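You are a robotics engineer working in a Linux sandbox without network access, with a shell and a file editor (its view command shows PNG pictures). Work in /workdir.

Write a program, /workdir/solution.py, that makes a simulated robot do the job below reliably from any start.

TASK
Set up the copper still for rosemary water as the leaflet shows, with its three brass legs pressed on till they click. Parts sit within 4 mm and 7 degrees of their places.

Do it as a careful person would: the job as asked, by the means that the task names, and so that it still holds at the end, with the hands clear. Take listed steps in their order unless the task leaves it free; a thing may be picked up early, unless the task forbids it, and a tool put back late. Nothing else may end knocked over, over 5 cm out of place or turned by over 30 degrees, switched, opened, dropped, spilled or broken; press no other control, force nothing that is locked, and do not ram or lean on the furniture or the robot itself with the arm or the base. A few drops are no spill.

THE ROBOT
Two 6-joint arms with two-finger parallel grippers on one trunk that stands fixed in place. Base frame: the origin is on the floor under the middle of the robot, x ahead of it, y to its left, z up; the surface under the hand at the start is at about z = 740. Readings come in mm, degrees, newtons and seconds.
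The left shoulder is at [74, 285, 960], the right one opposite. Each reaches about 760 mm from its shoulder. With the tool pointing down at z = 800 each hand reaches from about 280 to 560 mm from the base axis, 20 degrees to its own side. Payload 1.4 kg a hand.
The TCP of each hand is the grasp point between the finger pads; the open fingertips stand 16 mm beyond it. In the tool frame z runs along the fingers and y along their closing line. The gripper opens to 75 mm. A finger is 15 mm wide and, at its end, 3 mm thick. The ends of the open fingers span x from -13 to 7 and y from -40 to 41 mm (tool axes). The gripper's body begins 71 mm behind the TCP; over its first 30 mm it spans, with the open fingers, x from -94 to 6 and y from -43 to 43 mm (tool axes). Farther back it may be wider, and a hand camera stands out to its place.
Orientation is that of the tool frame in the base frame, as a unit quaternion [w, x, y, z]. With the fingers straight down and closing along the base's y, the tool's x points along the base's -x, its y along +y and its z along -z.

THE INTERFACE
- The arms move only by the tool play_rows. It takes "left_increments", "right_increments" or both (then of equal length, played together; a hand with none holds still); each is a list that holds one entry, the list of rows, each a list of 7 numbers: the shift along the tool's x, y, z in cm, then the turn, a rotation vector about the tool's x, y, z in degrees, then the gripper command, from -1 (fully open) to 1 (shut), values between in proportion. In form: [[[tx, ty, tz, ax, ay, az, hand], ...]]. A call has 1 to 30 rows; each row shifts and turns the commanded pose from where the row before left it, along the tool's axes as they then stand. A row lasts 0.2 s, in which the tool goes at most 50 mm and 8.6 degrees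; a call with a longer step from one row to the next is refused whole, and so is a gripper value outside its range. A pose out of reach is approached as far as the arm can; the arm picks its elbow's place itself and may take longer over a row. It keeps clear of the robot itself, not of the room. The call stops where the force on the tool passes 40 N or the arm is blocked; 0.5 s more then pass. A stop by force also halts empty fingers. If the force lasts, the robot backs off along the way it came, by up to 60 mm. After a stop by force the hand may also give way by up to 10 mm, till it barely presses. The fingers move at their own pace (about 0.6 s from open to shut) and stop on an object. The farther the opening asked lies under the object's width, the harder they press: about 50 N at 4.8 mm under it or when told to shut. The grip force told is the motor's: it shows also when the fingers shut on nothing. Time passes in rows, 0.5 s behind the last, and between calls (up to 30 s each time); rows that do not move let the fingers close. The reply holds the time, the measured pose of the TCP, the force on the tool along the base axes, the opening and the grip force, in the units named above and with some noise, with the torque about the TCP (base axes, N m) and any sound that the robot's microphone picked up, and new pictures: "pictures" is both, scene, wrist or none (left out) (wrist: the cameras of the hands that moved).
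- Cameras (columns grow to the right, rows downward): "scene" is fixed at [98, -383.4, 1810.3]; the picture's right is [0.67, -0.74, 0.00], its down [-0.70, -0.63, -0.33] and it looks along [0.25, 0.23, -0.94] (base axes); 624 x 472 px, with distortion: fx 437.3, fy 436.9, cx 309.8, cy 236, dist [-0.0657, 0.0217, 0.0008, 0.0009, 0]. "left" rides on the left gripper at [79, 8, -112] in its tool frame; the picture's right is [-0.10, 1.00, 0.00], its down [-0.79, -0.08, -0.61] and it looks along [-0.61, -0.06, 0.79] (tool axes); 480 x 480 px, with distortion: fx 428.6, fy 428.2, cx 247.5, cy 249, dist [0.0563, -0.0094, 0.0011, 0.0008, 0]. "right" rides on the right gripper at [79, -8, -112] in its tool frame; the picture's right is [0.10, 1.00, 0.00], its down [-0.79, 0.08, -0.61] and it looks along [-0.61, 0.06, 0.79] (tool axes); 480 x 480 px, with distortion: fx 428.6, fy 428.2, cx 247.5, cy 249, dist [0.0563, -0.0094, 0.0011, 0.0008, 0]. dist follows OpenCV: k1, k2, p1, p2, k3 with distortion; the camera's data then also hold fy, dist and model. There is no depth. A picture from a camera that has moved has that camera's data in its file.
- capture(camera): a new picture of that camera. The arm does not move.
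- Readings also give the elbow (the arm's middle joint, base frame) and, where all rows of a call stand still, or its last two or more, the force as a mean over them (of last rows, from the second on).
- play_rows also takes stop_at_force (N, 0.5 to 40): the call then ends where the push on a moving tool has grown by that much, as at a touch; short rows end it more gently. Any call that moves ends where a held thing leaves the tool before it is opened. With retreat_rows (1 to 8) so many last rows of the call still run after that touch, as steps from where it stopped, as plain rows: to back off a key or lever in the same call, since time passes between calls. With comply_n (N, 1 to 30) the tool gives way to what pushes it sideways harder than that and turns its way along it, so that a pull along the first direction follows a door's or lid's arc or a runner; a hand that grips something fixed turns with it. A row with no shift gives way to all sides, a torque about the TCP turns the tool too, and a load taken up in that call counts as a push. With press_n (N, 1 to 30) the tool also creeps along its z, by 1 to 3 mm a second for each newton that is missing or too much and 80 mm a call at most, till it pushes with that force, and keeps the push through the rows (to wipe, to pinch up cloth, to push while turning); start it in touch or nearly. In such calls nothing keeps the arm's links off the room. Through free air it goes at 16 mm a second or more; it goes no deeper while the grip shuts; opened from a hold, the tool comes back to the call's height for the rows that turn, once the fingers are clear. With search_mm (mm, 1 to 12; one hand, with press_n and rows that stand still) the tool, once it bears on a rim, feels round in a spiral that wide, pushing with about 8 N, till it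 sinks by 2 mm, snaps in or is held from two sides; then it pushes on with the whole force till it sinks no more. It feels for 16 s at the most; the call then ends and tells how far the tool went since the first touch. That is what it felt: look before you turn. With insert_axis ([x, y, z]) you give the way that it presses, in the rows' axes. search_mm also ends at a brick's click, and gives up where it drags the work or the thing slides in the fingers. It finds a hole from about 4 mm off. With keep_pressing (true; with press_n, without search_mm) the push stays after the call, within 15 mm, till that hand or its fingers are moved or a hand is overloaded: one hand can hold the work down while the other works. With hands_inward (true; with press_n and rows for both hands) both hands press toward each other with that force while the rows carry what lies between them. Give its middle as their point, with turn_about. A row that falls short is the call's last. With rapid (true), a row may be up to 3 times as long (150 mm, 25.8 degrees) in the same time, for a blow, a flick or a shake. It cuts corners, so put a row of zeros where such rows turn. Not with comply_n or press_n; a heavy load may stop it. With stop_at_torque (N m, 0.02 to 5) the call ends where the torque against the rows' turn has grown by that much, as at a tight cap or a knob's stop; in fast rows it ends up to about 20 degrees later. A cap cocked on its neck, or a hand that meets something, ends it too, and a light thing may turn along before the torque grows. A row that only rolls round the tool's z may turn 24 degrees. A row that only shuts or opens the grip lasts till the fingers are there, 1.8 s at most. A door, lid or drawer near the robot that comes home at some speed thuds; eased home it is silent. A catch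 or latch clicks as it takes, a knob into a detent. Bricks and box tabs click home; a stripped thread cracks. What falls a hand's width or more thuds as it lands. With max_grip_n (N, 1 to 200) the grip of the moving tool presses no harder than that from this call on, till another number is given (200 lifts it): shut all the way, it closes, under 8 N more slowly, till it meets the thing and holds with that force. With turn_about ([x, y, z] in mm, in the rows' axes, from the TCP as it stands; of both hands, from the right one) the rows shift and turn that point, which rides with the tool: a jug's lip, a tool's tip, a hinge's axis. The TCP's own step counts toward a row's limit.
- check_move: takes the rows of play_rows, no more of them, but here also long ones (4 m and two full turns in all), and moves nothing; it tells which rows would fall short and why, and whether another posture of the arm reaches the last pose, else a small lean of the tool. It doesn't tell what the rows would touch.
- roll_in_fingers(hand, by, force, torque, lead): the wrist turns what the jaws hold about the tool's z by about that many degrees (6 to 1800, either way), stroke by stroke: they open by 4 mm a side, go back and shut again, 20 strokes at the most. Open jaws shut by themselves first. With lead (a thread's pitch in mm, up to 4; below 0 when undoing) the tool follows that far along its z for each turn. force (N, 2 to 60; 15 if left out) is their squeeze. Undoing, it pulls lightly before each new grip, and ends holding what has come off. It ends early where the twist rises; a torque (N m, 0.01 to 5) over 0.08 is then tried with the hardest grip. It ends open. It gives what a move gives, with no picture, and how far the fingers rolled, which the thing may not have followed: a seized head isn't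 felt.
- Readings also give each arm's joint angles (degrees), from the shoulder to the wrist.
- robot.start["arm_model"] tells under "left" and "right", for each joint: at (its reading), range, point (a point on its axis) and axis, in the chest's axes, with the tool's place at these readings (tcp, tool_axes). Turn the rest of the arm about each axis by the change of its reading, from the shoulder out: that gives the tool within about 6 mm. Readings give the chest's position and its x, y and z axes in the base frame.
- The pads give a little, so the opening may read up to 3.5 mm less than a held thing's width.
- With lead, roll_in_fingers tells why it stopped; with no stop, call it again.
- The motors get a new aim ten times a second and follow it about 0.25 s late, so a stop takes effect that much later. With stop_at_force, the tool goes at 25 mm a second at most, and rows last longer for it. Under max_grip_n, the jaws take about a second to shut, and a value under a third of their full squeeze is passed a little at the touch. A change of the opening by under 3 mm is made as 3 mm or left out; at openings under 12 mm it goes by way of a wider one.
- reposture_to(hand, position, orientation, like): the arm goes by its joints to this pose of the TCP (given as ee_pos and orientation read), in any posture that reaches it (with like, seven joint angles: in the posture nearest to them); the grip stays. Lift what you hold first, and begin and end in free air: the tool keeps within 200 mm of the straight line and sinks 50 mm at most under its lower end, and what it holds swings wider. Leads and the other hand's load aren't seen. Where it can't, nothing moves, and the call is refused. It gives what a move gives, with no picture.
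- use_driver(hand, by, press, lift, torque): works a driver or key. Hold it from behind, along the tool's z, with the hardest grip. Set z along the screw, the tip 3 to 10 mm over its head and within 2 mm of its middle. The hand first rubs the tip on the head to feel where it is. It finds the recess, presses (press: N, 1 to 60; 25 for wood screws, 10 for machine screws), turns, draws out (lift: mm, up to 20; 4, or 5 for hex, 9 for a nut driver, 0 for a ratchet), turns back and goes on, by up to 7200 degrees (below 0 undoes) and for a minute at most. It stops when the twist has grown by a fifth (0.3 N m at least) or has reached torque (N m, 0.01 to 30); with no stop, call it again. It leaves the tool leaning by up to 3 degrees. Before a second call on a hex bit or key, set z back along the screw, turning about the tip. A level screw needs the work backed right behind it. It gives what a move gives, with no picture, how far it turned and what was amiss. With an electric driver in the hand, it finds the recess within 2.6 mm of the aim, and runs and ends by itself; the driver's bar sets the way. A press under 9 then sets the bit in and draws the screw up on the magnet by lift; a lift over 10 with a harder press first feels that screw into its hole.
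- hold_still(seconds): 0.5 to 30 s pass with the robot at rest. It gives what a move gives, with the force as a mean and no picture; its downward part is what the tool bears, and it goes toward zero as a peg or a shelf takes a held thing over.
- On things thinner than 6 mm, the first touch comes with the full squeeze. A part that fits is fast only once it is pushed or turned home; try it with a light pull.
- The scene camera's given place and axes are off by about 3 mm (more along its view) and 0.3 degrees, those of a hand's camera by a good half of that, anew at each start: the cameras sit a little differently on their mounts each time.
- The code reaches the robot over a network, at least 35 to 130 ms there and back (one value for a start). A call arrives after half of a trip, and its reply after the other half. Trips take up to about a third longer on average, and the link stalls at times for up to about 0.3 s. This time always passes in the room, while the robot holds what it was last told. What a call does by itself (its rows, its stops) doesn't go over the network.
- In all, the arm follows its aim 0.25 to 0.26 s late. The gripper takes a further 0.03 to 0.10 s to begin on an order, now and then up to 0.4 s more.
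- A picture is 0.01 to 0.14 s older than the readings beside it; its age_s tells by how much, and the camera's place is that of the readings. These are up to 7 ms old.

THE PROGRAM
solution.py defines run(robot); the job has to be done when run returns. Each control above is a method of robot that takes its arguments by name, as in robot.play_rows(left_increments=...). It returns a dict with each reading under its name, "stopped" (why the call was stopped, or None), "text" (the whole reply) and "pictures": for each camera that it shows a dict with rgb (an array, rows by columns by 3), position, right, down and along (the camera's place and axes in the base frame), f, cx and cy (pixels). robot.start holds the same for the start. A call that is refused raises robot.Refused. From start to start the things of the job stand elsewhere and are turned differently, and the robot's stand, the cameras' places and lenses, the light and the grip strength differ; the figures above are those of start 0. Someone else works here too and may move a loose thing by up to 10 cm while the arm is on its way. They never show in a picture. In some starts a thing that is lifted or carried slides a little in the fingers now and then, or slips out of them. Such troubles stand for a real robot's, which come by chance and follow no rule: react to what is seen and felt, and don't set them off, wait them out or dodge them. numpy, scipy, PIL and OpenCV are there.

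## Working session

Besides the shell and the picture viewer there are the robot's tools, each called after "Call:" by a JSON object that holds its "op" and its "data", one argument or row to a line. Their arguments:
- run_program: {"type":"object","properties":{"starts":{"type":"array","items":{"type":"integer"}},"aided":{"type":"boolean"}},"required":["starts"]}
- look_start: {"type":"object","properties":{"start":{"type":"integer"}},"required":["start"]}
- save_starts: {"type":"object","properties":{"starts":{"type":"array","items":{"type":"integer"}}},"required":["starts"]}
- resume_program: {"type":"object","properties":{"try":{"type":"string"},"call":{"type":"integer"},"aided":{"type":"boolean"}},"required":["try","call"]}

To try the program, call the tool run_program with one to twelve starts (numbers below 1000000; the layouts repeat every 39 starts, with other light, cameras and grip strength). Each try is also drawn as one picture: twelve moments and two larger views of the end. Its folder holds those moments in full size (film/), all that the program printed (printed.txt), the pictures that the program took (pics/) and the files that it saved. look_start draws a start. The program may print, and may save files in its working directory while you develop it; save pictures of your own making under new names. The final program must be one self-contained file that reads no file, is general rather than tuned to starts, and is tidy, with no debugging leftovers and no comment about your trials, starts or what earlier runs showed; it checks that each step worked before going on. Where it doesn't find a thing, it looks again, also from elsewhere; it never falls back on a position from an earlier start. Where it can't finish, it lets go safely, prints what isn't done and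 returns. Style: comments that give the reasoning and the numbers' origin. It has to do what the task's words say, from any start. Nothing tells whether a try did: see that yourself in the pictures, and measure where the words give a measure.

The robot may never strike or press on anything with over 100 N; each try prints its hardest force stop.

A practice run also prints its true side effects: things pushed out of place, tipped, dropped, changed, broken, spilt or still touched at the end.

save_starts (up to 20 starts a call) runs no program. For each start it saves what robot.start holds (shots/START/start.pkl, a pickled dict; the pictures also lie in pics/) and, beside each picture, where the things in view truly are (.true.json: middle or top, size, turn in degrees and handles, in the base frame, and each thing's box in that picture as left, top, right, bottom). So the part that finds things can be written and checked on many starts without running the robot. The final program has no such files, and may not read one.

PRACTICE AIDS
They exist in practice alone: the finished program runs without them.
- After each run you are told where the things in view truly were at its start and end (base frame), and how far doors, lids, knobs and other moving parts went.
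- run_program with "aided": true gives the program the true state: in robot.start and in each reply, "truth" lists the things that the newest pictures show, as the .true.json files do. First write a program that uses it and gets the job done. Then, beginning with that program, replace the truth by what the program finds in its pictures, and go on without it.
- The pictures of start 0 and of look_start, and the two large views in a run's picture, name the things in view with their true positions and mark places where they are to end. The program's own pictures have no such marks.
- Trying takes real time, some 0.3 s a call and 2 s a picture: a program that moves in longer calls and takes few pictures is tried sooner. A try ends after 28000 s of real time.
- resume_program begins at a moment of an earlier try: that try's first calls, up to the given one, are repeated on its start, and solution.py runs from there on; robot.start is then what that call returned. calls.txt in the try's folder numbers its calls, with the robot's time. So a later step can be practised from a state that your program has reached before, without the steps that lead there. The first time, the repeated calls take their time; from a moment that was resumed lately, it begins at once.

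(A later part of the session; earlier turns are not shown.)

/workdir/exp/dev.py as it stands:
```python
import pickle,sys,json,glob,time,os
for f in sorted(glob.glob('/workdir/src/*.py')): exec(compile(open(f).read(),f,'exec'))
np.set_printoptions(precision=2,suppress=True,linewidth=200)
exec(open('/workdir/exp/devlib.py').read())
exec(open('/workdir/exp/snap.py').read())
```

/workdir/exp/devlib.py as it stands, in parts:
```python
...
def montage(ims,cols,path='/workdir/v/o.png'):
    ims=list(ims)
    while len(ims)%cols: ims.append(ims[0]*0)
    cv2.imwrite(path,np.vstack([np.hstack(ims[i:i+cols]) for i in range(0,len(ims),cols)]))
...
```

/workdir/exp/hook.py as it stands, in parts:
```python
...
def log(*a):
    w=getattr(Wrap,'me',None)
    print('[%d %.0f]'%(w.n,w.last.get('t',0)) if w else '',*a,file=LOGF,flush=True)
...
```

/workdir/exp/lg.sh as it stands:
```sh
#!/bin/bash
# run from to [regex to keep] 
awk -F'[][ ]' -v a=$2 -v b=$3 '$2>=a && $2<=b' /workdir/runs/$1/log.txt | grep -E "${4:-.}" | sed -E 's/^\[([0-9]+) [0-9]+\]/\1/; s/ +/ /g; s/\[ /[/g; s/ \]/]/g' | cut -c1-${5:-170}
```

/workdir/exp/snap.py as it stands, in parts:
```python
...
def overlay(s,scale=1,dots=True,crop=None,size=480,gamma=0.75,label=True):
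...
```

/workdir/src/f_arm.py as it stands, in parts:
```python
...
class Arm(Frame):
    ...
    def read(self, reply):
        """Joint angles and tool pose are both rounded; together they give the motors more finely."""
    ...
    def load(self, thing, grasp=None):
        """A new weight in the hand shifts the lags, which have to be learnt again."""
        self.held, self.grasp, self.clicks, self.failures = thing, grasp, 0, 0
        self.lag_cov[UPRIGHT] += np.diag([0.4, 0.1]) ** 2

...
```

Call:
{"op": "run_program", "data": {
  "starts": [206,207,208,209,210,211,212,213],
  "aided": true
}}

```text
start 206: the program ran to its end; ended at 3150 s after 1496 calls; force stops 0; side effects: none; picture: runs/032_start206/film.png
truly, at the start (base frame, mm): still plinth middle [393.0, 10.0, 764.0], turned -90.0 degrees; copper boiler middle [476.0, 219.0, 783.0], turned -5.0 degrees; red seal middle [335.0, 271.0, 753.0], turned 109.0 degrees; copper column middle [513.0, 334.0, 779.0], turned 17.0 degrees; herb basket middle [255.0, 258.0, 780.0], turned 75.0 degrees; red seal middle [316.0, 394.0, 753.0], turned 141.0 degrees; copper dome middle [478.0, 440.0, 771.0], turned 119.0 degrees; blue bottle middle [213.0, -200.0, 775.0], turned -162.0 degrees; drip cone middle [208.0, -263.0, 764.0], turned -61.0 degrees; cooler cradle middle [442.0, -243.0, 756.0], turned -179.0 degrees; copper cooler middle [407.0, -370.0, 778.0], turned 140.0 degrees; copper coil middle [225.0, -402.0, 787.0], turned 99.0 degrees; arched pipe middle [253.0, 10.0, 785.0], turned -90.0 degrees; dial thermometer middle [495.0, -397.0, 755.0], turned 73.0 degrees; brass leg middle [333.0, -180.0, 798.0], turned -90.0 degrees; brass leg middle [333.0, -226.0, 798.0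], turned -90.0 degrees
truly, at the end (base frame, mm): still plinth middle [393.0, 10.0, 764.0], turned -90.0 degrees; copper boiler middle [393.0, 78.0, 803.0], turned -20.0 degrees; red seal middle [393.0, 78.0, 835.0], turned 96.0 degrees; copper column middle [393.0, 78.0, 860.0], turned -24.0 degrees; red seal middle [394.0, 77.0, 888.0], turned 67.0 degrees; copper dome middle [393.0, 77.0, 913.0], turned 62.0 degrees; cooler cradle middle [387.0, -52.0, 869.0], turned 150.0 degrees; copper cooler middle [394.0, -56.0, 895.0], turned 177.0 degrees; copper coil middle [394.0, -55.0, 898.0], turned 112.0 degrees; arched pipe middle [394.0, 11.0, 967.0], turned -89.0 degrees; dial thermometer middle [394.0, 12.0, 1002.0], turned 130.0 degrees; brass leg middle [393.0, -102.0, 819.0], turned -77.0 degrees; brass leg middle [353.0, -33.0, 819.0], turned -47.0 degrees
boiler: the left arm stopped: out of reach
  at 121
drop drip cone [ 231. -250.  815.]
drip cone: injected
  at 568
drop herb basket [315. 219. 884.]
herb basket: injected
  at 751
drop cradle [ 461. -201.  827.]
cradle: injected
  at 1096
cradle: the cradle is not where it was
  at 1122
drop thermometer [ 532. -213.  903.]
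thermometer: injected
  at 1419
undone: []

start 207: the program ran to its end; ended at 2396 s after 1185 calls; force stops 0; side effects: none; picture: runs/032_start207/film.png
truly, at the start (base frame, mm): still plinth middle [393.0, -90.0, 764.0], turned -90.0 degrees; copper boiler middle [453.0, 132.0, 783.0], turned -90.0 degrees; red seal middle [338.0, 135.0, 753.0], turned -90.0 degrees; copper column middle [472.0, 336.0, 771.0], turned -67.0 degrees; herb basket middle [246.0, 142.0, 780.0], turned -90.0 degrees; red seal middle [344.0, 265.0, 753.0], turned -58.0 degrees; copper dome middle [229.0, 333.0, 771.0], turned 126.0 degrees; cooler cradle middle [473.0, -304.0, 756.0], turned 83.0 degrees; arched pipe middle [253.0, -90.0, 785.0], turned -90.0 degrees; brass leg middle [333.0, -280.0, 798.0], turned -90.0 degrees; brass leg middle [333.0, -326.0, 798.0], turned -90.0 degrees; brass leg middle [333.0, -372.0, 798.0], turned -90.0 degrees; still kit board middle [358.0, -90.0, 754.0], turned -90.0 degrees; still leaflet middle [680.0, -78.0, 873.0], turned -101.0 degrees
truly, at the end (base frame, mm): still plinth middle [393.0, -90.0, 764.0], turned -90.0 degrees; copper boiler middle [392.0, -23.0, 803.0], turned -118.0 degrees; red seal middle [392.0, -23.0, 835.0], turned -101.0 degrees; copper column middle [392.0, -23.0, 860.0], turned -116.0 degrees; red seal middle [392.0, -23.0, 888.0], turned -96.0 degrees; copper dome middle [393.0, -23.0, 913.0], turned 81.0 degrees; blue bottle middle [393.0, -155.0, 795.0], turned 141.0 degrees; drip cone middle [394.0, -155.0, 827.0], turned -76.0 degrees; cooler cradle middle [387.0, -152.0, 869.0], turned 150.0 degrees; copper cooler middle [394.0, -155.0, 895.0], turned -64.0 degrees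; copper coil middle [394.0, -155.0, 898.0], turned -116.0 degrees; arched pipe middle [393.0, -89.0, 967.0], turned -89.0 degrees; dial thermometer middle [393.0, -88.0, 1002.0], turned -150.0 degrees; brass leg middle [393.0, -202.0, 819.0], turned -79.0 degrees; brass leg middle [353.0, -133.0, 819.0], turned -48.0 degrees; still kit board middle [358.0, -90.0, 754.0], turned -90.0 degrees
drop drip cone [ 274. -334.  842.]
drip cone: injected
  at 358
drop column [477. 242. 865.]
column: injected
  at 457
drop cooler [ 320. -498.  829.]
cooler: injected
  at 909
drop coil [ 335. -372.  892.]
coil: injected
  at 1002
undone: []

start 208: the program ran to its end; ended at 2855 s after 1349 calls; force stops 0; side effects: none; picture: runs/032_start208/film.png
truly, at the start (base frame, mm): still plinth middle [493.0, -40.0, 764.0], turned -90.0 degrees; copper boiler middle [553.0, 182.0, 783.0], turned -90.0 degrees; red seal middle [438.0, 185.0, 753.0], turned -90.0 degrees; copper column middle [617.0, 341.0, 779.0], turned -50.0 degrees; herb basket middle [369.0, 202.0, 780.0], turned -118.0 degrees; red seal middle [409.0, 298.0, 753.0], turned 73.0 degrees; copper dome middle [419.0, 394.0, 771.0], turned 160.0 degrees; blue bottle middle [305.0, 29.0, 775.0], turned -74.0 degrees; drip cone middle [405.0, -385.0, 764.0], turned -1.0 degrees; cooler cradle middle [531.0, -252.0, 756.0], turned -107.0 degrees; copper cooler middle [498.0, -473.0, 770.0], turned 1.0 degrees; copper coil middle [394.0, -452.0, 787.0], turned -161.0 degrees; arched pipe middle [353.0, -40.0, 785.0], turned -90.0 degrees; dial thermometer middle [501.0, -348.0, 763.0], turned 132.0 degrees; brass leg middle [433.0, -230.0, 798.0], turned -90.0 degrees; brass leg middle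 [433.0, -276.0, 798.0], turned -90.0 degrees
truly, at the end (base frame, mm): still plinth middle [493.0, -40.0, 764.0], turned -90.0 degrees; copper boiler middle [494.0, 27.0, 803.0], turned -108.0 degrees; red seal middle [494.0, 28.0, 835.0], turned -99.0 degrees; copper column middle [495.0, 27.0, 860.0], turned -83.0 degrees; red seal middle [495.0, 27.0, 888.0], turned 44.0 degrees; copper dome middle [495.0, 26.0, 913.0], turned 119.0 degrees; blue bottle middle [494.0, -106.0, 795.0], turned -105.0 degrees; drip cone middle [495.0, -106.0, 827.0], turned 46.0 degrees; cooler cradle middle [493.0, -113.0, 869.0], turned -89.0 degrees; copper cooler middle [493.0, -105.0, 895.0], turned 59.0 degrees; copper coil middle [493.0, -105.0, 898.0], turned -159.0 degrees; arched pipe middle [427.0, -56.0, 773.0], turned -93.0 degrees; brass leg middle [493.0, -152.0, 819.0], turned -89.0 degrees; brass leg middle [533.0, -83.0, 819.0], turned -62.0 degrees; brass leg middle [453.0, -83.0, 819.0], turned -61.0 degrees; still kit board middle [458.0, -40.0, 754.0], turned -90.0 degrees
lower seal: the herb basket is not where it was
  at 284
drop drip cone [ 399. -385.  823.]
drip cone: injected
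  at 374
drop leg [ 454. -206.  844.]
leg 1: injected
  at 675
drop coil [ 460. -378.  883.]
coil: injected
  at 958
drop pipe [402. -53. 905.]
pipe: injected
  at 1079
pipe: no hand can bring the pipe to its place
  at 1111
pipe: no hand can bring the pipe to its place
  at 1138
pipe: no hand can bring the pipe to its place
  at 1162
pipe: no hand can bring the pipe to its place
  at 1194
pipe: no hand can bring the pipe to its place
  at 1218
pipe: no hand can bring the pipe to its place
  at 1241
pipe: no hand can bring the pipe to its place
  at 1263
pipe: no hand can bring the pipe to its place
  at 1289
pipe: no hand can bring the pipe to its place
  at 1319
pipe: no hand can bring the pipe to its place
  at 1349
FAILED pipe RuntimeError('dev cap')

start 209: the program ran to its end; ended at 2358 s after 1209 calls; force stops 0; side effects: none; picture: runs/032_start209/film.png
truly, at the start (base frame, mm): still plinth middle [493.0, -90.0, 764.0], turned -90.0 degrees; copper boiler middle [553.0, 132.0, 783.0], turned -90.0 degrees; red seal middle [438.0, 135.0, 753.0], turned -90.0 degrees; copper column middle [562.0, 292.0, 779.0], turned -103.0 degrees; herb basket middle [357.0, 160.0, 780.0], turned 8.0 degrees; red seal middle [324.0, 244.0, 753.0], turned -54.0 degrees; copper dome middle [453.0, 402.0, 764.0], turned 9.0 degrees; blue bottle middle [259.0, -319.0, 757.0], turned 90.0 degrees; drip cone middle [387.0, -364.0, 764.0], turned -72.0 degrees; cooler cradle middle [525.0, -316.0, 756.0], turned -42.0 degrees; copper cooler middle [380.0, -519.0, 774.0], turned -80.0 degrees; copper coil middle [614.0, -468.0, 795.0], turned 173.0 degrees; arched pipe middle [353.0, -90.0, 785.0], turned -90.0 degrees; dial thermometer middle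 [466.0, -516.0, 755.0], turned -143.0 degrees; brass leg middle [433.0, -280.0, 798.0], turned -90.0 degrees; brass leg middle [433.0, -326.0, 798.0], turned -90.0 degrees
truly, at the end (base frame, mm): still plinth middle [493.0, -90.0, 764.0], turned -90.0 degrees; copper boiler middle [493.0, -21.0, 803.0], turned -99.0 degrees; red seal middle [494.0, -21.0, 835.0], turned -99.0 degrees; copper column middle [494.0, -22.0, 860.0], turned -129.0 degrees; red seal middle [494.0, -22.0, 888.0], turned -80.0 degrees; copper dome middle [494.0, -22.0, 913.0], turned -94.0 degrees; cooler cradle middle [499.0, -152.0, 869.0], turned 30.0 degrees; copper cooler middle [492.0, -155.0, 895.0], turned -29.0 degrees; copper coil middle [492.0, -155.0, 898.0], turned -155.0 degrees; arched pipe middle [493.0, -88.0, 967.0], turned -91.0 degrees; dial thermometer middle [493.0, -88.0, 1002.0], turned -84.0 degrees; brass leg middle [493.0, -202.0, 819.0], turned -69.0 degrees; brass leg middle [453.0, -133.0, 819.0], turned -61.0 degrees
drop bottle [ 266. -317.  793.]
bottle: injected
  at 257
drop seal [468. 106. 815.]
lower seal: injected
  at 371
drop leg [ 457. -244.  869.]
leg 1: injected
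  at 735
drop coil [ 608. -425.  858.]
coil: injected
  at 1037
undone: []

start 210: the program ran to its end; ended at 2278 s after 1122 calls; force stops 0; side effects: st coil is still touched; picture: runs/032_start210/film.png
truly, at the start (base frame, mm): still plinth middle [493.0, -40.0, 764.0], turned -90.0 degrees; copper boiler middle [553.0, 182.0, 783.0], turned -90.0 degrees; red seal middle [438.0, 185.0, 753.0], turned -90.0 degrees; copper column middle [574.0, 353.0, 779.0], turned -179.0 degrees; herb basket middle [346.0, 192.0, 780.0], turned -90.0 degrees; red seal middle [393.0, 290.0, 753.0], turned 164.0 degrees; copper dome middle [490.0, 315.0, 779.0], turned 164.0 degrees; blue bottle middle [323.0, -221.0, 775.0], turned -180.0 degrees; drip cone middle [334.0, -468.0, 756.0], turned -66.0 degrees; cooler cradle middle [589.0, -277.0, 756.0], turned -92.0 degrees; copper cooler middle [616.0, -426.0, 778.0], turned 158.0 degrees; copper coil middle [541.0, -470.0, 787.0], turned 176.0 degrees; arched pipe middle [353.0, -40.0, 785.0], turned -90.0 degrees; dial thermometer middle [484.0, -403.0, 763.0], turned 156.0 degrees; brass leg middle [433.0, -230.0, 798.0], turned -90.0 degrees; brass leg middle [433.0, -276.0, 798.0], turned -90.0 degrees
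truly, at the end (base frame, mm): still plinth middle [471.0, -47.0, 764.0], turned -99.0 degrees; copper boiler middle [484.0, 20.0, 803.0], turned -122.0 degrees; red seal middle [484.0, 20.0, 835.0], turned -115.0 degrees; copper column middle [484.0, 20.0, 860.0], turned 138.0 degrees; red seal middle [484.0, 20.0, 888.0], turned 111.0 degrees; copper dome middle [483.0, 21.0, 913.0], turned 117.0 degrees; cooler cradle middle [460.0, -119.0, 869.0], turned -99.0 degrees; copper cooler middle [463.0, -111.0, 895.0], turned 171.0 degrees; copper coil middle [462.0, -110.0, 908.0], turned -116.0 degrees; arched pipe middle [353.0, -40.0, 785.0], turned -90.0 degrees; brass leg middle [454.0, -158.0, 819.0], turned -102.0 degrees; brass leg middle [425.0, -83.0, 819.0], turned -72.0 degrees; still kit board middle [458.0, -40.0, 754.0], turned -90.0 degrees; still leaflet middle [778.0, -100.0, 873.0], turned -89.0 degrees
drop bottle [ 382. -186.  847.]
bottle: injected
  at 248
drop column [559. 303. 863.]
column: injected
  at 438
drop coil [ 555. -445.  864.]
coil: injected
  at 892
coil: the right arm does not reach
  at 1027
coil: the right arm does not reach
  at 1110
coil: the right arm does not reach
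  at 1111
coil: the right arm does not reach
  at 1112
coil: the right arm does not reach
  at 1113
coil: the right arm does not reach
  at 1114
coil: the right arm does not reach
  at 1115
coil: the right arm does not reach
  at 1116
coil: the right arm does not reach
  at 1117
coil: the right arm does not reach
  at 1118
coil: the right arm does not reach
  at 1119
undone: ['coil', 'pipe', 'thermometer']

start 211: the program ran to its end; ended at 3018 s after 1458 calls; force stops 0; side effects: none; picture: runs/032_start211/film.png
truly, at the start (base frame, mm): still plinth middle [496.0, -88.0, 764.0], turned -90.0 degrees; copper boiler middle [556.0, 134.0, 783.0], turned -90.0 degrees; red seal middle [441.0, 169.0, 753.0], turned -118.0 degrees; copper column middle [555.0, 292.0, 779.0], turned 52.0 degrees; herb basket middle [349.0, 144.0, 780.0], turned -90.0 degrees; red seal middle [455.0, 335.0, 750.0], turned 74.0 degrees; copper dome middle [306.0, 240.0, 779.0], turned 77.0 degrees; blue bottle middle [303.0, -155.0, 775.0], turned -21.0 degrees; drip cone middle [308.0, -475.0, 764.0], turned 117.0 degrees; cooler cradle middle [546.0, -354.0, 756.0], turned -93.0 degrees; copper cooler middle [608.0, -465.0, 778.0], turned 174.0 degrees; copper coil middle [328.0, -364.0, 795.0], turned -36.0 degrees; arched pipe middle [356.0, -88.0, 785.0], turned -90.0 degrees; dial thermometer middle [414.0, -416.0, 763.0], turned 110.0 degrees; brass leg middle [437.0, -278.0, 798.0], turned -90.0 degrees; brass leg middle [437.0, -324.0, 798.0], turned -90.0 degrees
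truly, at the end (base frame, mm): still plinth middle [497.0, -88.0, 764.0], turned -90.0 degrees; copper boiler middle [496.0, -20.0, 803.0], turned -98.0 degrees; red seal middle [496.0, -20.0, 835.0], turned -130.0 degrees; copper column middle [496.0, -20.0, 860.0], turned 22.0 degrees; red seal middle [496.0, -20.0, 888.0], turned 40.0 degrees; copper dome middle [496.0, -20.0, 913.0], turned 31.0 degrees; blue bottle middle [497.0, -154.0, 795.0], turned -44.0 degrees; cooler cradle middle [497.0, -161.0, 869.0], turned -90.0 degrees; copper cooler middle [497.0, -153.0, 895.0], turned -150.0 degrees; copper coil middle [498.0, -153.0, 898.0], turned -7.0 degrees; arched pipe middle [431.0, -93.0, 773.0], turned -94.0 degrees; dial thermometer middle [414.0, -416.0, 763.0], turned 110.0 degrees; brass leg middle [497.0, -200.0, 819.0], turned -81.0 degrees; brass leg middle [457.0, -131.0, 819.0], turned -43.0 degrees; still kit board middle [461.0, -88.0, 754.0], turned -90.0 degrees; still leaflet middle [792.0, -75.0, 873.0], turned -88.0 degrees
lower seal: the seal is not where it was
  at 324
drop drip cone [ 389. -387.  882.]
drip cone: injected
  at 414
drop cooler [ 587. -386.  865.]
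cooler: injected
  at 962
drop pipe [417. -91. 907.]
pipe: injected
  at 1112
pipe: no hand can bring the pipe to its place
  at 1143
pipe: no hand can bring the pipe to its place
  at 1173
pipe: no hand can bring the pipe to its place
  at 1203
pipe: no hand can bring the pipe to its place
  at 1233
pipe: no hand can bring the pipe to its place
  at 1266
pipe: no hand can bring the pipe to its place
  at 1301
pipe: no hand can bring the pipe to its place
  at 1332
pipe: no hand can bring the pipe to its place
  at 1364
pipe: no hand can bring the pipe to its place
  at 1394
pipe: no hand can bring the pipe to its place
  at 1426
pipe: no hand can bring the pipe to its place
  at 1458
FAILED pipe RuntimeError('dev cap')

start 212: the program ran to its end; ended at 2667 s after 1300 calls; force stops 0; side effects: none; picture: runs/032_start212/film.png
truly, at the start (base frame, mm): still plinth middle [393.0, 60.0, 764.0], turned -90.0 degrees; copper boiler middle [453.0, 282.0, 783.0], turned -90.0 degrees; red seal middle [332.0, 311.0, 753.0], turned -48.0 degrees; copper column middle [592.0, 375.0, 765.0], turned -94.0 degrees; herb basket middle [246.0, 292.0, 780.0], turned -90.0 degrees; red seal middle [195.0, 408.0, 753.0], turned -2.0 degrees; copper dome middle [303.0, 487.0, 771.0], turned 45.0 degrees; blue bottle middle [218.0, -121.0, 775.0], turned 114.0 degrees; drip cone middle [280.0, -276.0, 764.0], turned -57.0 degrees; cooler cradle middle [450.0, -172.0, 756.0], turned -90.0 degrees; copper cooler middle [476.0, -333.0, 778.0], turned 86.0 degrees; copper coil middle [201.0, -335.0, 795.0], turned 116.0 degrees; arched pipe middle [253.0, 60.0, 785.0], turned -90.0 degrees; dial thermometer middle [355.0, -344.0, 755.0], turned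 -81.0 degrees; brass leg middle [333.0, -130.0, 798.0], turned -90.0 degrees; brass leg middle [333.0, -176.0, 798.0], turned -90.0 degrees
truly, at the end (base frame, mm): still plinth middle [393.0, 60.0, 764.0], turned -90.0 degrees; copper boiler middle [394.0, 128.0, 803.0], turned -124.0 degrees; red seal middle [394.0, 127.0, 835.0], turned -71.0 degrees; copper column middle [395.0, 127.0, 860.0], turned -124.0 degrees; red seal middle [394.0, 126.0, 888.0], turned -30.0 degrees; copper dome middle [394.0, 127.0, 913.0], turned -23.0 degrees; cooler cradle middle [393.0, -13.0, 869.0], turned -90.0 degrees; copper cooler middle [393.0, -6.0, 895.0], turned 133.0 degrees; copper coil middle [394.0, -6.0, 898.0], turned 174.0 degrees; arched pipe middle [394.0, 60.0, 967.0], turned -90.0 degrees; dial thermometer middle [395.0, 60.0, 1002.0], turned -19.0 degrees; brass leg middle [393.0, -52.0, 819.0], turned -74.0 degrees; brass leg middle [353.0, 17.0, 819.0], turned -60.0 degrees
drop bottle [285. -77. 864.]
bottle: injected
  at 280
drop coil [ 205. -319.  813.]
coil: injected
  at 963
coil: the coil is not where it was
  at 1051
drop thermometer [ 483. -214.  909.]
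thermometer: injected
  at 1143
thermometer: the thermometer lies otherwise than it seemed
  at 1175
thermometer: the thermometer lies otherwise than it seemed
  at 1185
drop thermometer [ 397. -226.  791.]
thermometer: injected
  at 1202
undone: []

start 213: the program ran to its end; ended at 2398 s after 1207 calls; force stops 0; side effects: none; picture: runs/032_start213/film.png
truly, at the start (base frame, mm): still plinth middle [443.0, -90.0, 764.0], turned -90.0 degrees; copper boiler middle [503.0, 132.0, 783.0], turned -90.0 degrees; red seal middle [388.0, 135.0, 753.0], turned -90.0 degrees; copper column middle [399.0, 343.0, 771.0], turned 167.0 degrees; herb basket middle [296.0, 142.0, 780.0], turned -90.0 degrees; red seal middle [271.0, 256.0, 753.0], turned 117.0 degrees; copper dome middle [513.0, 271.0, 779.0], turned -136.0 degrees; drip cone middle [338.0, -466.0, 764.0], turned 145.0 degrees; cooler cradle middle [500.0, -322.0, 756.0], turned -90.0 degrees; copper cooler middle [558.0, -443.0, 778.0], turned -47.0 degrees; copper coil middle [462.0, -466.0, 795.0], turned 116.0 degrees; arched pipe middle [303.0, -90.0, 785.0], turned -90.0 degrees; dial thermometer middle [275.0, -416.0, 763.0], turned 56.0 degrees; brass leg middle [383.0, -280.0, 798.0], turned -90.0 degrees; brass leg middle [383.0, -326.0, 798.0], turned -90.0 degrees; brass leg middle [383.0, -372.0, 798.0], turned -90.0 degrees
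truly, at the end (base frame, mm): still plinth middle [443.0, -90.0, 764.0], turned -90.0 degrees; copper boiler middle [443.0, -22.0, 803.0], turned -99.0 degrees; red seal middle [443.0, -23.0, 835.0], turned -92.0 degrees; copper column middle [443.0, -23.0, 860.0], turned 121.0 degrees; red seal middle [443.0, -22.0, 888.0], turned 73.0 degrees; copper dome middle [442.0, -23.0, 913.0], turned -170.0 degrees; blue bottle middle [444.0, -155.0, 795.0], turned 165.0 degrees; cooler cradle middle [443.0, -163.0, 869.0], turned -90.0 degrees; copper cooler middle [443.0, -156.0, 895.0], turned -17.0 degrees; copper coil middle [444.0, -156.0, 898.0], turned -105.0 degrees; arched pipe middle [443.0, -89.0, 967.0], turned -89.0 degrees; dial thermometer middle [444.0, -88.0, 1002.0], turned 132.0 degrees; brass leg middle [443.0, -202.0, 819.0], turned -75.0 degrees; brass leg middle [403.0, -133.0, 819.0], turned -44.0 degrees; still kit board middle [408.0, -90.0, 754.0], turned -90.0 degrees
drop boiler [472. 113. 822.]
boiler: injected
  at 229
drop drip cone [ 339. -471.  847.]
drip cone: injected
  at 412
herb basket: the herb basket is not where it was
  at 542
drop coil [ 508. -365.  895.]
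coil: injected
  at 982
drop thermometer [ 396. -305.  914.]
thermometer: injected
  at 1114
undone: []
```

```bash
cd /workdir; exp/lg.sh 032_start208 1079 1140 'plan|TROUB|finds' 200; exp/lg.sh 032_start211 1112 1175 'plan|TROUB|finds' 200; cat exp/show.py exp/st.py; ls runs/032_start208 | tail -30 | tr '\n' ' '
```

```text
1079 TROUBLE injected
1111 finds pipe 0.69/360 [423. -55. 771.] 86; pipe 0.68/355 [423. -55. 771.] 86; pipe 0.68/349 [423. -55. 771.] 86;
1111 TROUBLE no hand can bring the pipe to its place
1135 finds pipe 0.39/121 [426. -54. 763.] 84; pipe 0.27/94 [421. -56. 769.] 85;
1138 finds pipe 0.66/482 [423. -55. 772.] 87; pipe 0.66/482 [423. -55. 772.] 86; pipe 0.31/98 [427. -52. 758.] 92;
1138 TROUBLE no hand can bring the pipe to its place
1112 TROUBLE injected
1143 finds pipe 0.60/283 [430. -92. 773.] 87; pipe 0.59/273 [430. -92. 773.] 87;
1143 TROUBLE no hand can bring the pipe to its place
1173 finds pipe 0.58/322 [431. -92. 773.] 86; pipe 0.58/319 [431. -92. 773.] 86;
1173 TROUBLE no hand can bring the pipe to its place
exec(open('/workdir/exp/dev.py').read())
"show.py RUN n,n,n [kind|-] [size] : crops with and without dots"
L=load(sys.argv[1]);ns=[int(x) for x in sys.argv[2].split(',')];name=sys.argv[3] if len(sys.argv)>3 and sys.argv[3]!='-' else None
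size=int(sys.argv[4]) if len(sys.argv)>4 else 300
S=[s for s in L['snaps'] if s['n'] in ns]
def crop(s):
    n=[g['name'] for g in s['sights'] if name and g['name'].startswith(name)]
    return around(s,n[0],1.7) if n else None
ims=[overlay(s,dots=False,crop=crop(s),size=size) for s in S]+[overlay(s,crop=crop(s),size=size) for s in S]
montage(ims,len(S))
import pickle,sys,json,glob,time,os
def state(run,n):
    global C
    class R: Refused=Exception
    Wrap.me=R();Wrap.me.n=n;Wrap.me.last={}
    C=CELL[0]=Un(open('/workdir/runs/%s/state_%d.pkl'%(run,n),'rb')).load();return C
for f in sorted(glob.glob('/workdir/src/*.py')): exec(compile(open(f).read(),f,'exec'))
exec(open('/workdir/exp/hook.py').read().replace("open('log.txt','w')","open('/dev/null','w')"))
solution.py state_1059.pkl state_1111.pkl state_1138.pkl state_1162.pkl state_1194.pkl state_1218.pkl state_1241.pkl state_1263.pkl state_1289.pkl state_1319.pkl state_1349.pkl state_182.pkl state_226.pkl state_278.pkl state_314.pkl state_354.pkl state_403.pkl state_444.pkl state_497.pkl state_557.pkl state_609.pkl state_656.pkl state_703.pkl state_759.pkl state_804.pkl state_847.pkl state_891.pkl state_938.pkl state_993.pkl 
```

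```bash
cd /workdir; exp/lg.sh 032_start210 892 1122 'plan|TROUB|hover|down|seen|reach|finds' 150; exp/lg.sh 032_start206 100 125 'TROUB|plan' 150
```

```text
892 TROUBLE injected
917 finds coil 0.74/185 [474. -530. 762.] 89;
917 plan coil 13.07 right -40 16 6 False [473.63 -530.21 761.65]
927 reach [0.12 0.29 -0.95]
958 hover coil [-1.53 -0.21 -2.31] -1.48 3.46 [3.72 23.12 1.86] [1, 2, 3]
979 hover coil [-77.84 -8.14 16.9] -73.92 16.22 [85.78 5.04 20.62] [1, 2, 3]
990 hover coil [31.74 -0.41 -3.56] 28.53 3.27 [31.66 24.85 5.67] [1, 2, 3]
1005 hover coil [-10.67 -1.09 6.05] -10.12 0.84 [10.9 14.3 10.31] [1, 2, 3]
1015 hover coil [-4.69 -2.44 8.85] -5.28 1.03 [5.8 12.32 10.58] [1, 2, 3]
1027 TROUBLE the right arm does not reach
1059 hover coil [4.5 0.21 -0.1] 4.14 0.18 [3.98 18.1 1.14] [1, 2, 3]
1063 hover coil [1.77 0.94 0.15] 2.0 0.17 [1.07 20.74 1.95] [1, 2, 3]
1067 hover coil [1.16 0.38 1.28] 1.21 0.07 [0.74 19.14 1.65] [1, 2, 3]
1069 down 10 [-0.5 0.03 16.84] [0.5 16.84 1.57] [-2.4 -1.6 2.5]
1072 down 10 [-4.92 0.45 10.91] [4.94 10.91 1.82] [-0.4 0.6 0.3]
1073 down -2 [-4.06 0.92 6.13] [4.17 6.13 3.29] [-5.1 -0.5 4.3]
1076 down -2 [-9.17 1.24 8.59] [9.25 8.59 4.83] [-6.7 -3.1 5.8]
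1079 down -2 [-7.4 0.99 6.73] [7.46 6.73 5.37] [-6.4 -0.1 5.3]
1081 seen [-9.89 0.74 8.49] [9.91 8.49 8.49]
1093 hover coil [-1.89 -0.27 0.33] -1.82 0.22 [3.06 20.67 1.29] [1, 2, 3]
1097 hover coil [-0.82 -0.3 -0.51] -0.86 2.05 [2.3 21.27 1.27] [1, 2, 3]
1104 hover coil [-1.37 -0. 0.34] -1.23 0.52 [2.86 21.7 0.12] [1, 2, 3]
1106 down 10 [-0.55 0.31 16.13] [0.64 16.13 0.81] [-7.5 0.8 2.3]
1110 TROUBLE the right arm does not reach
1111 TROUBLE the right arm does not reach
1112 TROUBLE the right arm does not reach
1113 TROUBLE the right arm does not reach
1114 TROUBLE the right arm does not reach
1115 TROUBLE the right arm does not reach
1116 TROUBLE the right arm does not reach
1117 TROUBLE the right arm does not reach
1118 TROUBLE the right arm does not reach
1119 TROUBLE the right arm does not reach
121 TROUBLE the left arm stopped: out of reach
```

```bash
cd /workdir; cat exp/calls.py; python - <<'EOF'
import pickle,numpy as np
np.set_printoptions(precision=1,suppress=True,linewidth=200)
L=pickle.load(open('/workdir/runs/032_start210/log.pkl','rb'))
for r in L['replies']:
    if (934<=r['n']<=982 or 1104<=r['n']<=1112) and ('right_increments' in r['args'] or r['args'].get('hand')=='right'):
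        a=r['args'];rows=a.get('right_increments',[[]])[0]
        if a.get('pictures'): continue
        print(r['n'],r['name'][:4],len(rows),np.array(r['r']['right_ee_pos']),np.delete(r['r']['right_joint angles'],2),np.array(r['r']['right_force']),r['r']['stopped'] or '')
EOF
```

```text
import pickle,sys,numpy as np
np.set_printoptions(precision=1,suppress=True,linewidth=200)
L=pickle.load(open('/workdir/runs/%s/log.pkl'%sys.argv[1],'rb'));h=sys.argv[4]
for c in L['replies']:
    if int(sys.argv[2])<=c['n']<=int(sys.argv[3]):
        a,r=c['args'],c['r'];rows=a.get(h+'_increments')
        if rows is None and a.get('hand')!=h and not r.get('truth'): continue
        T=[(t['name'][-6:],t['centre'],t['tilt']) for t in r.get('truth') or [] if any(k in t['name'] for k in sys.argv[5:])] if r.get('pictures') else ''
        print(c['n'],c['name'][:4],len(rows[0]) if rows else '-',np.array(r[h+'_ee_pos']),np.delete(r[h+'_joint angles'],2),np.array(r[h+'_force']),r['stopped'] or '',T)
934 play 6 [ 493.8 -102.9 1037.4] [  8.4  34.   60.9  75.2  54.5 102.3] [5.9 1.  1.1] 
944 play 3 [ 493.7 -103.3 1043.8] [  8.4  34.6  58.4  77.4  54.5 102.3] [-0.5  0.  -1.4] 
945 play 3 [ 487.5 -108.4 1055.1] [ 6.5 34.5 58.6 77.  49.3 89.6] [4.  0.1 0.4] 
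946 play 4 [ 486.8 -102.1 1051.7] [ 7.7 34.6 58.4 77.1 51.  92.2] [-1.6 -0.7 -1.6] 
947 play 3 [ 481.3 -100.1 1053.5] [ 7.7 34.6 58.9 76.9 49.3 87.1] [-2.7 -0.5 -2.4] 
948 play 4 [ 483.9 -101.6 1050.4] [ 7.6 34.6 59.1 76.8 50.3 89.7] [ 1.2 -0.7 -1.4] 
949 play 3 [ 482.8  -99.9 1052.9] [ 7.6 34.5 59.1 77.  49.2 89.7] [-1.6  0.  -2. ] 
950 play 4 [ 484.  -102.1 1049.1] [ 7.7 34.5 59.1 76.9 50.8 89.7] [-2.9 -0.5 -3.1] 
951 play 3 [ 482.9  -99.4 1053.9] [ 7.6 34.5 59.2 76.8 48.8 89.7] [ 2.5  0.  -0.6] 
952 play 4 [ 484.2 -102.2 1050.5] [ 7.6 34.5 59.2 76.8 50.3 89.6] [ 5.5 -0.7  0.1] 
953 play 3 [ 483.2 -100.2 1055.3] [ 7.6 34.5 58.6 77.1 49.2 89.6] [-0.2 -0.2 -1.1] 
954 play 4 [ 483.9 -102.3 1050.4] [ 7.6 34.5 59.  76.9 50.6 89.6] [ 1.   0.5 -0.4] 
955 play 16 [ 492.9 -101.2  981.6] [ 7.6 43.9 58.5 77.4 50.5 89.6] [4.1 0.2 1.4] 
956 play 7 [ 492.7 -100.9  966.1] [ 7.6 43.9 62.  73.9 50.5 89.6] [ 0.5 -1.  -0.3] 
959 play 15 [ 509.6  -98.9 1041.4] [ 7.6 46.4 40.7 86.4 50.5 89.6] [-4.3 -0.4 -2.9] 
960 play 3 [ 504.5 -106.5 1037.9] [ 7.  46.4 40.6 86.3 51.5 79. ] [-1.5  1.2 -1.1] 
961 play 4 [ 503.7  -99.5 1038.1] [ 8.2 46.4 40.  86.4 52.7 81.3] [-6.8 -1.1 -3.8] 
962 play 16 [510.  -97.7 986.5] [ 8.2 52.1 41.9 84.8 52.2 81.5] [10.8  0.7  2.4] 
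963 play 14 [512.7 -94.5 983.7] [ 7.9 51.2 45.7 80.8 49.4 81.5] [2.5 0.7 1.7] 
964 play 15 [ 559.5  -88.3 1037.4] [ 7.9 59.6 18.4 83.4 49.5 81.5] [-4.2  0.2 -2.4] 
967 play 30 [ 560.2  -89.2 1033.5] [ 7.8 60.7 17.  84.2 49.6 81.2] [-0.5  1.1 -1.6] 
968 play 3 [ 552.2  -89.  1031.9] [ 7.8 62.2 14.4 85.7 48.  71.8] [ 0.3  0.3 -1.7] 
969 play 4 [ 555.   -90.4 1029.8] [ 7.8 60.5 17.9 83.8 49.2 74.1] [-2.4  0.1 -2.1] 
970 play 3 [ 555.8  -88.1 1034.5] [ 7.8 60.1 18.2 82.9 48.3 74.1] [-0.5 -0.1 -0.8] 
971 play 4 [ 556.9  -90.5 1029.9] [ 7.8 59.8 19.4 82.4 49.4 74.1] [ 0.9 -0.8 -0.1] 
972 play 3 [ 556.8  -88.2 1032.2] [ 7.9 61.  17.  83.4 48.4 74.1] [-2.5 -1.1 -0.4] 
973 play 4 [ 557.6  -90.7 1026.8] [ 7.8 61.8 15.9 84.3 49.6 74.1] [ 0.9  1.1 -0.4] 
974 play 30 [ 562.   -90.4 1002.4] [ 7.7 63.9 17.4 83.  49.6 74.3] [ 0.1  1.1 -1.2] 
975 play 10 [562.1 -90.4 963.8] [ 7.7 66.9 20.2 82.  49.6 74.4] [ 3.   1.7 -0.6] 
976 play 30 [564.4 -92.2 951.3] [ 7.5 70.7 15.3 84.1 49.5 74.2] [ 2.   0.6 -2.7] 
977 play 15 [544.9 -93.1 945.6] [ 7.7 65.9 26.1 84.  49.5 74.4] [ 5.3  1.2 -1.6] 
980 play 30 [ 552.4  -93.7 1024. ] [ 7.5 63.1 13.7 87.7 49.5 74.3] [ 1.3 -0.7 -1. ] 
981 play 1 [ 552.1  -93.9 1027.4] [ 7.5 62.8 13.5 87.8 49.5 74.3] [ 1.4  0.5 -2.9] 
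982 play 3 [ 544.7 -102.2 1052.7] [ 5.  61.3 16.  86.3 38.7 63.7] [-1.4 -0.5 -0.1] 
1105 play 4 [ 458.1 -108.5  975.2] [ 3.  49.4 73.  80.5 19.1 65.7] [ 0.  -1.3 -3.1] 
1106 play 10 [ 458.2 -108.1  956.2] [ 3.  51.4 74.4 78.  18.6 65.9] [-7.5  0.8  2.3] 
1109 play 6 [ 455.2 -107.   953.8] [ 3.2 50.8 76.1 76.4 18.4 66.3] [ 4.5 -2.2 -1.5] 
1110 repo 0 [ 455.  -108.4  951.3] [ 3.1 50.9 76.1 76.4 18.9 66.3] [-2.7  1.2 -1.3] 
1111 play 6 [ 454.8 -107.5  951.7] [ 3.1 50.9 76.1 76.4 18.9 66.3] [-0.8 -0.3  0. ] 
1112 play 6 [ 454.8 -107.5  951.7] [ 3.1 50.9 76.1 76.4 18.9 66.3] [ 0.5  1.3 -1.4] 
```

```bash
cd /workdir; python - <<'EOF'
import pickle
for run in ('032_start208','032_start211'):
    L=pickle.load(open('/workdir/runs/%s/log.pkl'%run,'rb'))
    print([s['n'] for s in L['snaps'] if 1079<s['n']<1175])
    for s in L['snaps'][-6:]:
        print([t for t in (s['truth'] or []) if 'pipe' in t['name']][:1])
EOF
```

```text
[1086, 1091, 1096, 1101, 1104, 1107, 1111, 1116, 1119, 1124, 1127, 1131, 1135, 1138, 1143, 1146, 1151, 1154, 1158, 1162, 1168, 1171]
[{'name': 'arched pipe', 'centre': [427.0, -56.0, 773.0], 'size': [149.0, 15.0, 68.0], 'yaw': -93.0, 'tilt': 86, 'foot_top_z': [763.0, 784.0]}]
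[{'name': 'arched pipe', 'centre': [427.0, -56.0, 773.0], 'size': [149.0, 15.0, 68.0], 'yaw': -93.0, 'tilt': 86, 'foot_top_z': [763.0, 784.0]}]
[{'name': 'arched pipe', 'centre': [427.0, -56.0, 773.0], 'size': [149.0, 15.0, 68.0], 'yaw': -93.0, 'tilt': 86, 'foot_top_z': [763.0, 784.0]}]
[{'name': 'arched pipe', 'centre': [427.0, -56.0, 773.0], 'size': [149.0, 15.0, 68.0], 'yaw': -93.0, 'tilt': 86, 'foot_top_z': [763.0, 784.0]}]
[{'name': 'arched pipe', 'centre': [427.0, -56.0, 773.0], 'size': [149.0, 15.0, 68.0], 'yaw': -93.0, 'tilt': 86, 'foot_top_z': [763.0, 784.0]}]
[{'name': 'arched pipe', 'centre': [427.0, -56.0, 773.0], 'size': [149.0, 15.0, 68.0], 'yaw': -93.0, 'tilt': 86, 'foot_top_z': [763.0, 784.0]}]
[1080, 1084, 1085, 1088, 1094, 1099, 1102, 1105, 1108, 1117, 1120, 1125, 1128, 1133, 1136, 1140, 1143, 1148, 1151, 1156, 1159, 1162, 1166, 1170, 1173]
[{'name': 'arched pipe', 'centre': [431.0, -93.0, 773.0], 'size': [149.0, 15.0, 68.0], 'yaw': -94.0, 'tilt': 86, 'foot_top_z': [763.0, 784.0]}]
[{'name': 'arched pipe', 'centre': [431.0, -93.0, 773.0], 'size': [149.0, 15.0, 68.0], 'yaw': -94.0, 'tilt': 86, 'foot_top_z': [763.0, 784.0]}]
[{'name': 'arched pipe', 'centre': [431.0, -93.0, 773.0], 'size': [149.0, 15.0, 68.0], 'yaw': -94.0, 'tilt': 86, 'foot_top_z': [763.0, 784.0]}]
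[{'name': 'arched pipe', 'centre': [431.0, -93.0, 773.0], 'size': [149.0, 15.0, 68.0], 'yaw': -94.0, 'tilt': 86, 'foot_top_z': [763.0, 784.0]}]
[{'name': 'arched pipe', 'centre': [431.0, -93.0, 773.0], 'size': [149.0, 15.0, 68.0], 'yaw': -94.0, 'tilt': 86, 'foot_top_z': [763.0, 784.0]}]
[{'name': 'arched pipe', 'centre': [431.0, -93.0, 773.0], 'size': [149.0, 15.0, 68.0], 'yaw': -94.0, 'tilt': 86, 'foot_top_z': [763.0, 784.0]}]
```

```bash
cd /workdir; python - <<'EOF'
import cv2,glob,numpy as np
ims=[]
for run,ns in (('032_start208',(1101,1111)),('032_start211',(1140,1143))):
    fs=sorted(glob.glob('/workdir/runs/%s/pics/*.png'%run))
    import pickle
    L=pickle.load(open('/workdir/runs/%s/log.pkl'%run,'rb'))
    exec(open('/workdir/exp/dev.py').read()) if not ims else None
    L=load(run)
    for s in L['snaps']:
        if s['n'] in ns: ims.append(overlay(s,dots=False,size=330))
montage(ims,4)
EOF
```

```text
Traceback (most recent call last):
  File "<stdin>", line 8, in <module>
  File "<string>", line 2, in load
AttributeError: 'function' object has no attribute 'startswith'
```

View /workdir/v/o.png

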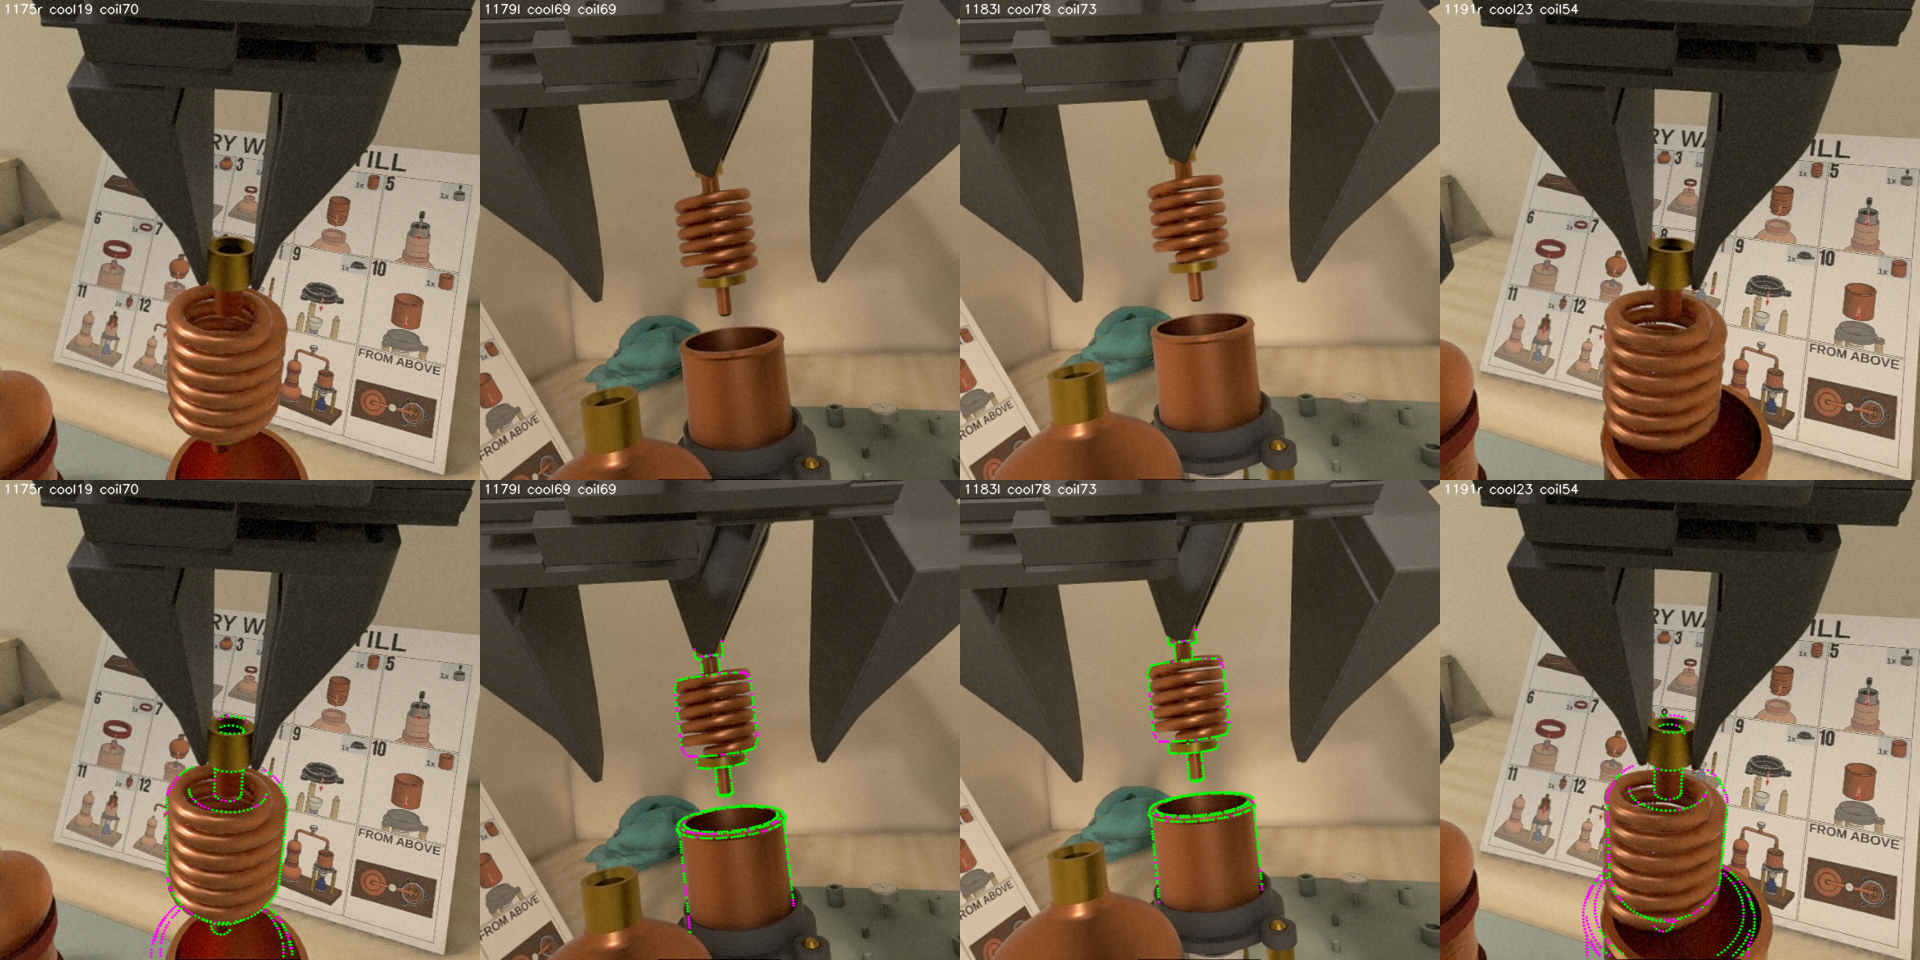

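```bash
cd /workdir; python - <<'EOF'
exec(open('/workdir/exp/dev.py').read())
ims=[]
for rr,ns in (('032_start208',(1101,1111)),('032_start211',(1140,1143))):
    L=load(rr)
    for s in L['snaps']:
        if s['n'] in ns: ims.append(overlay(s,dots=False,size=300))
montage(ims,4)
EOF
```

```text
(no output)
```

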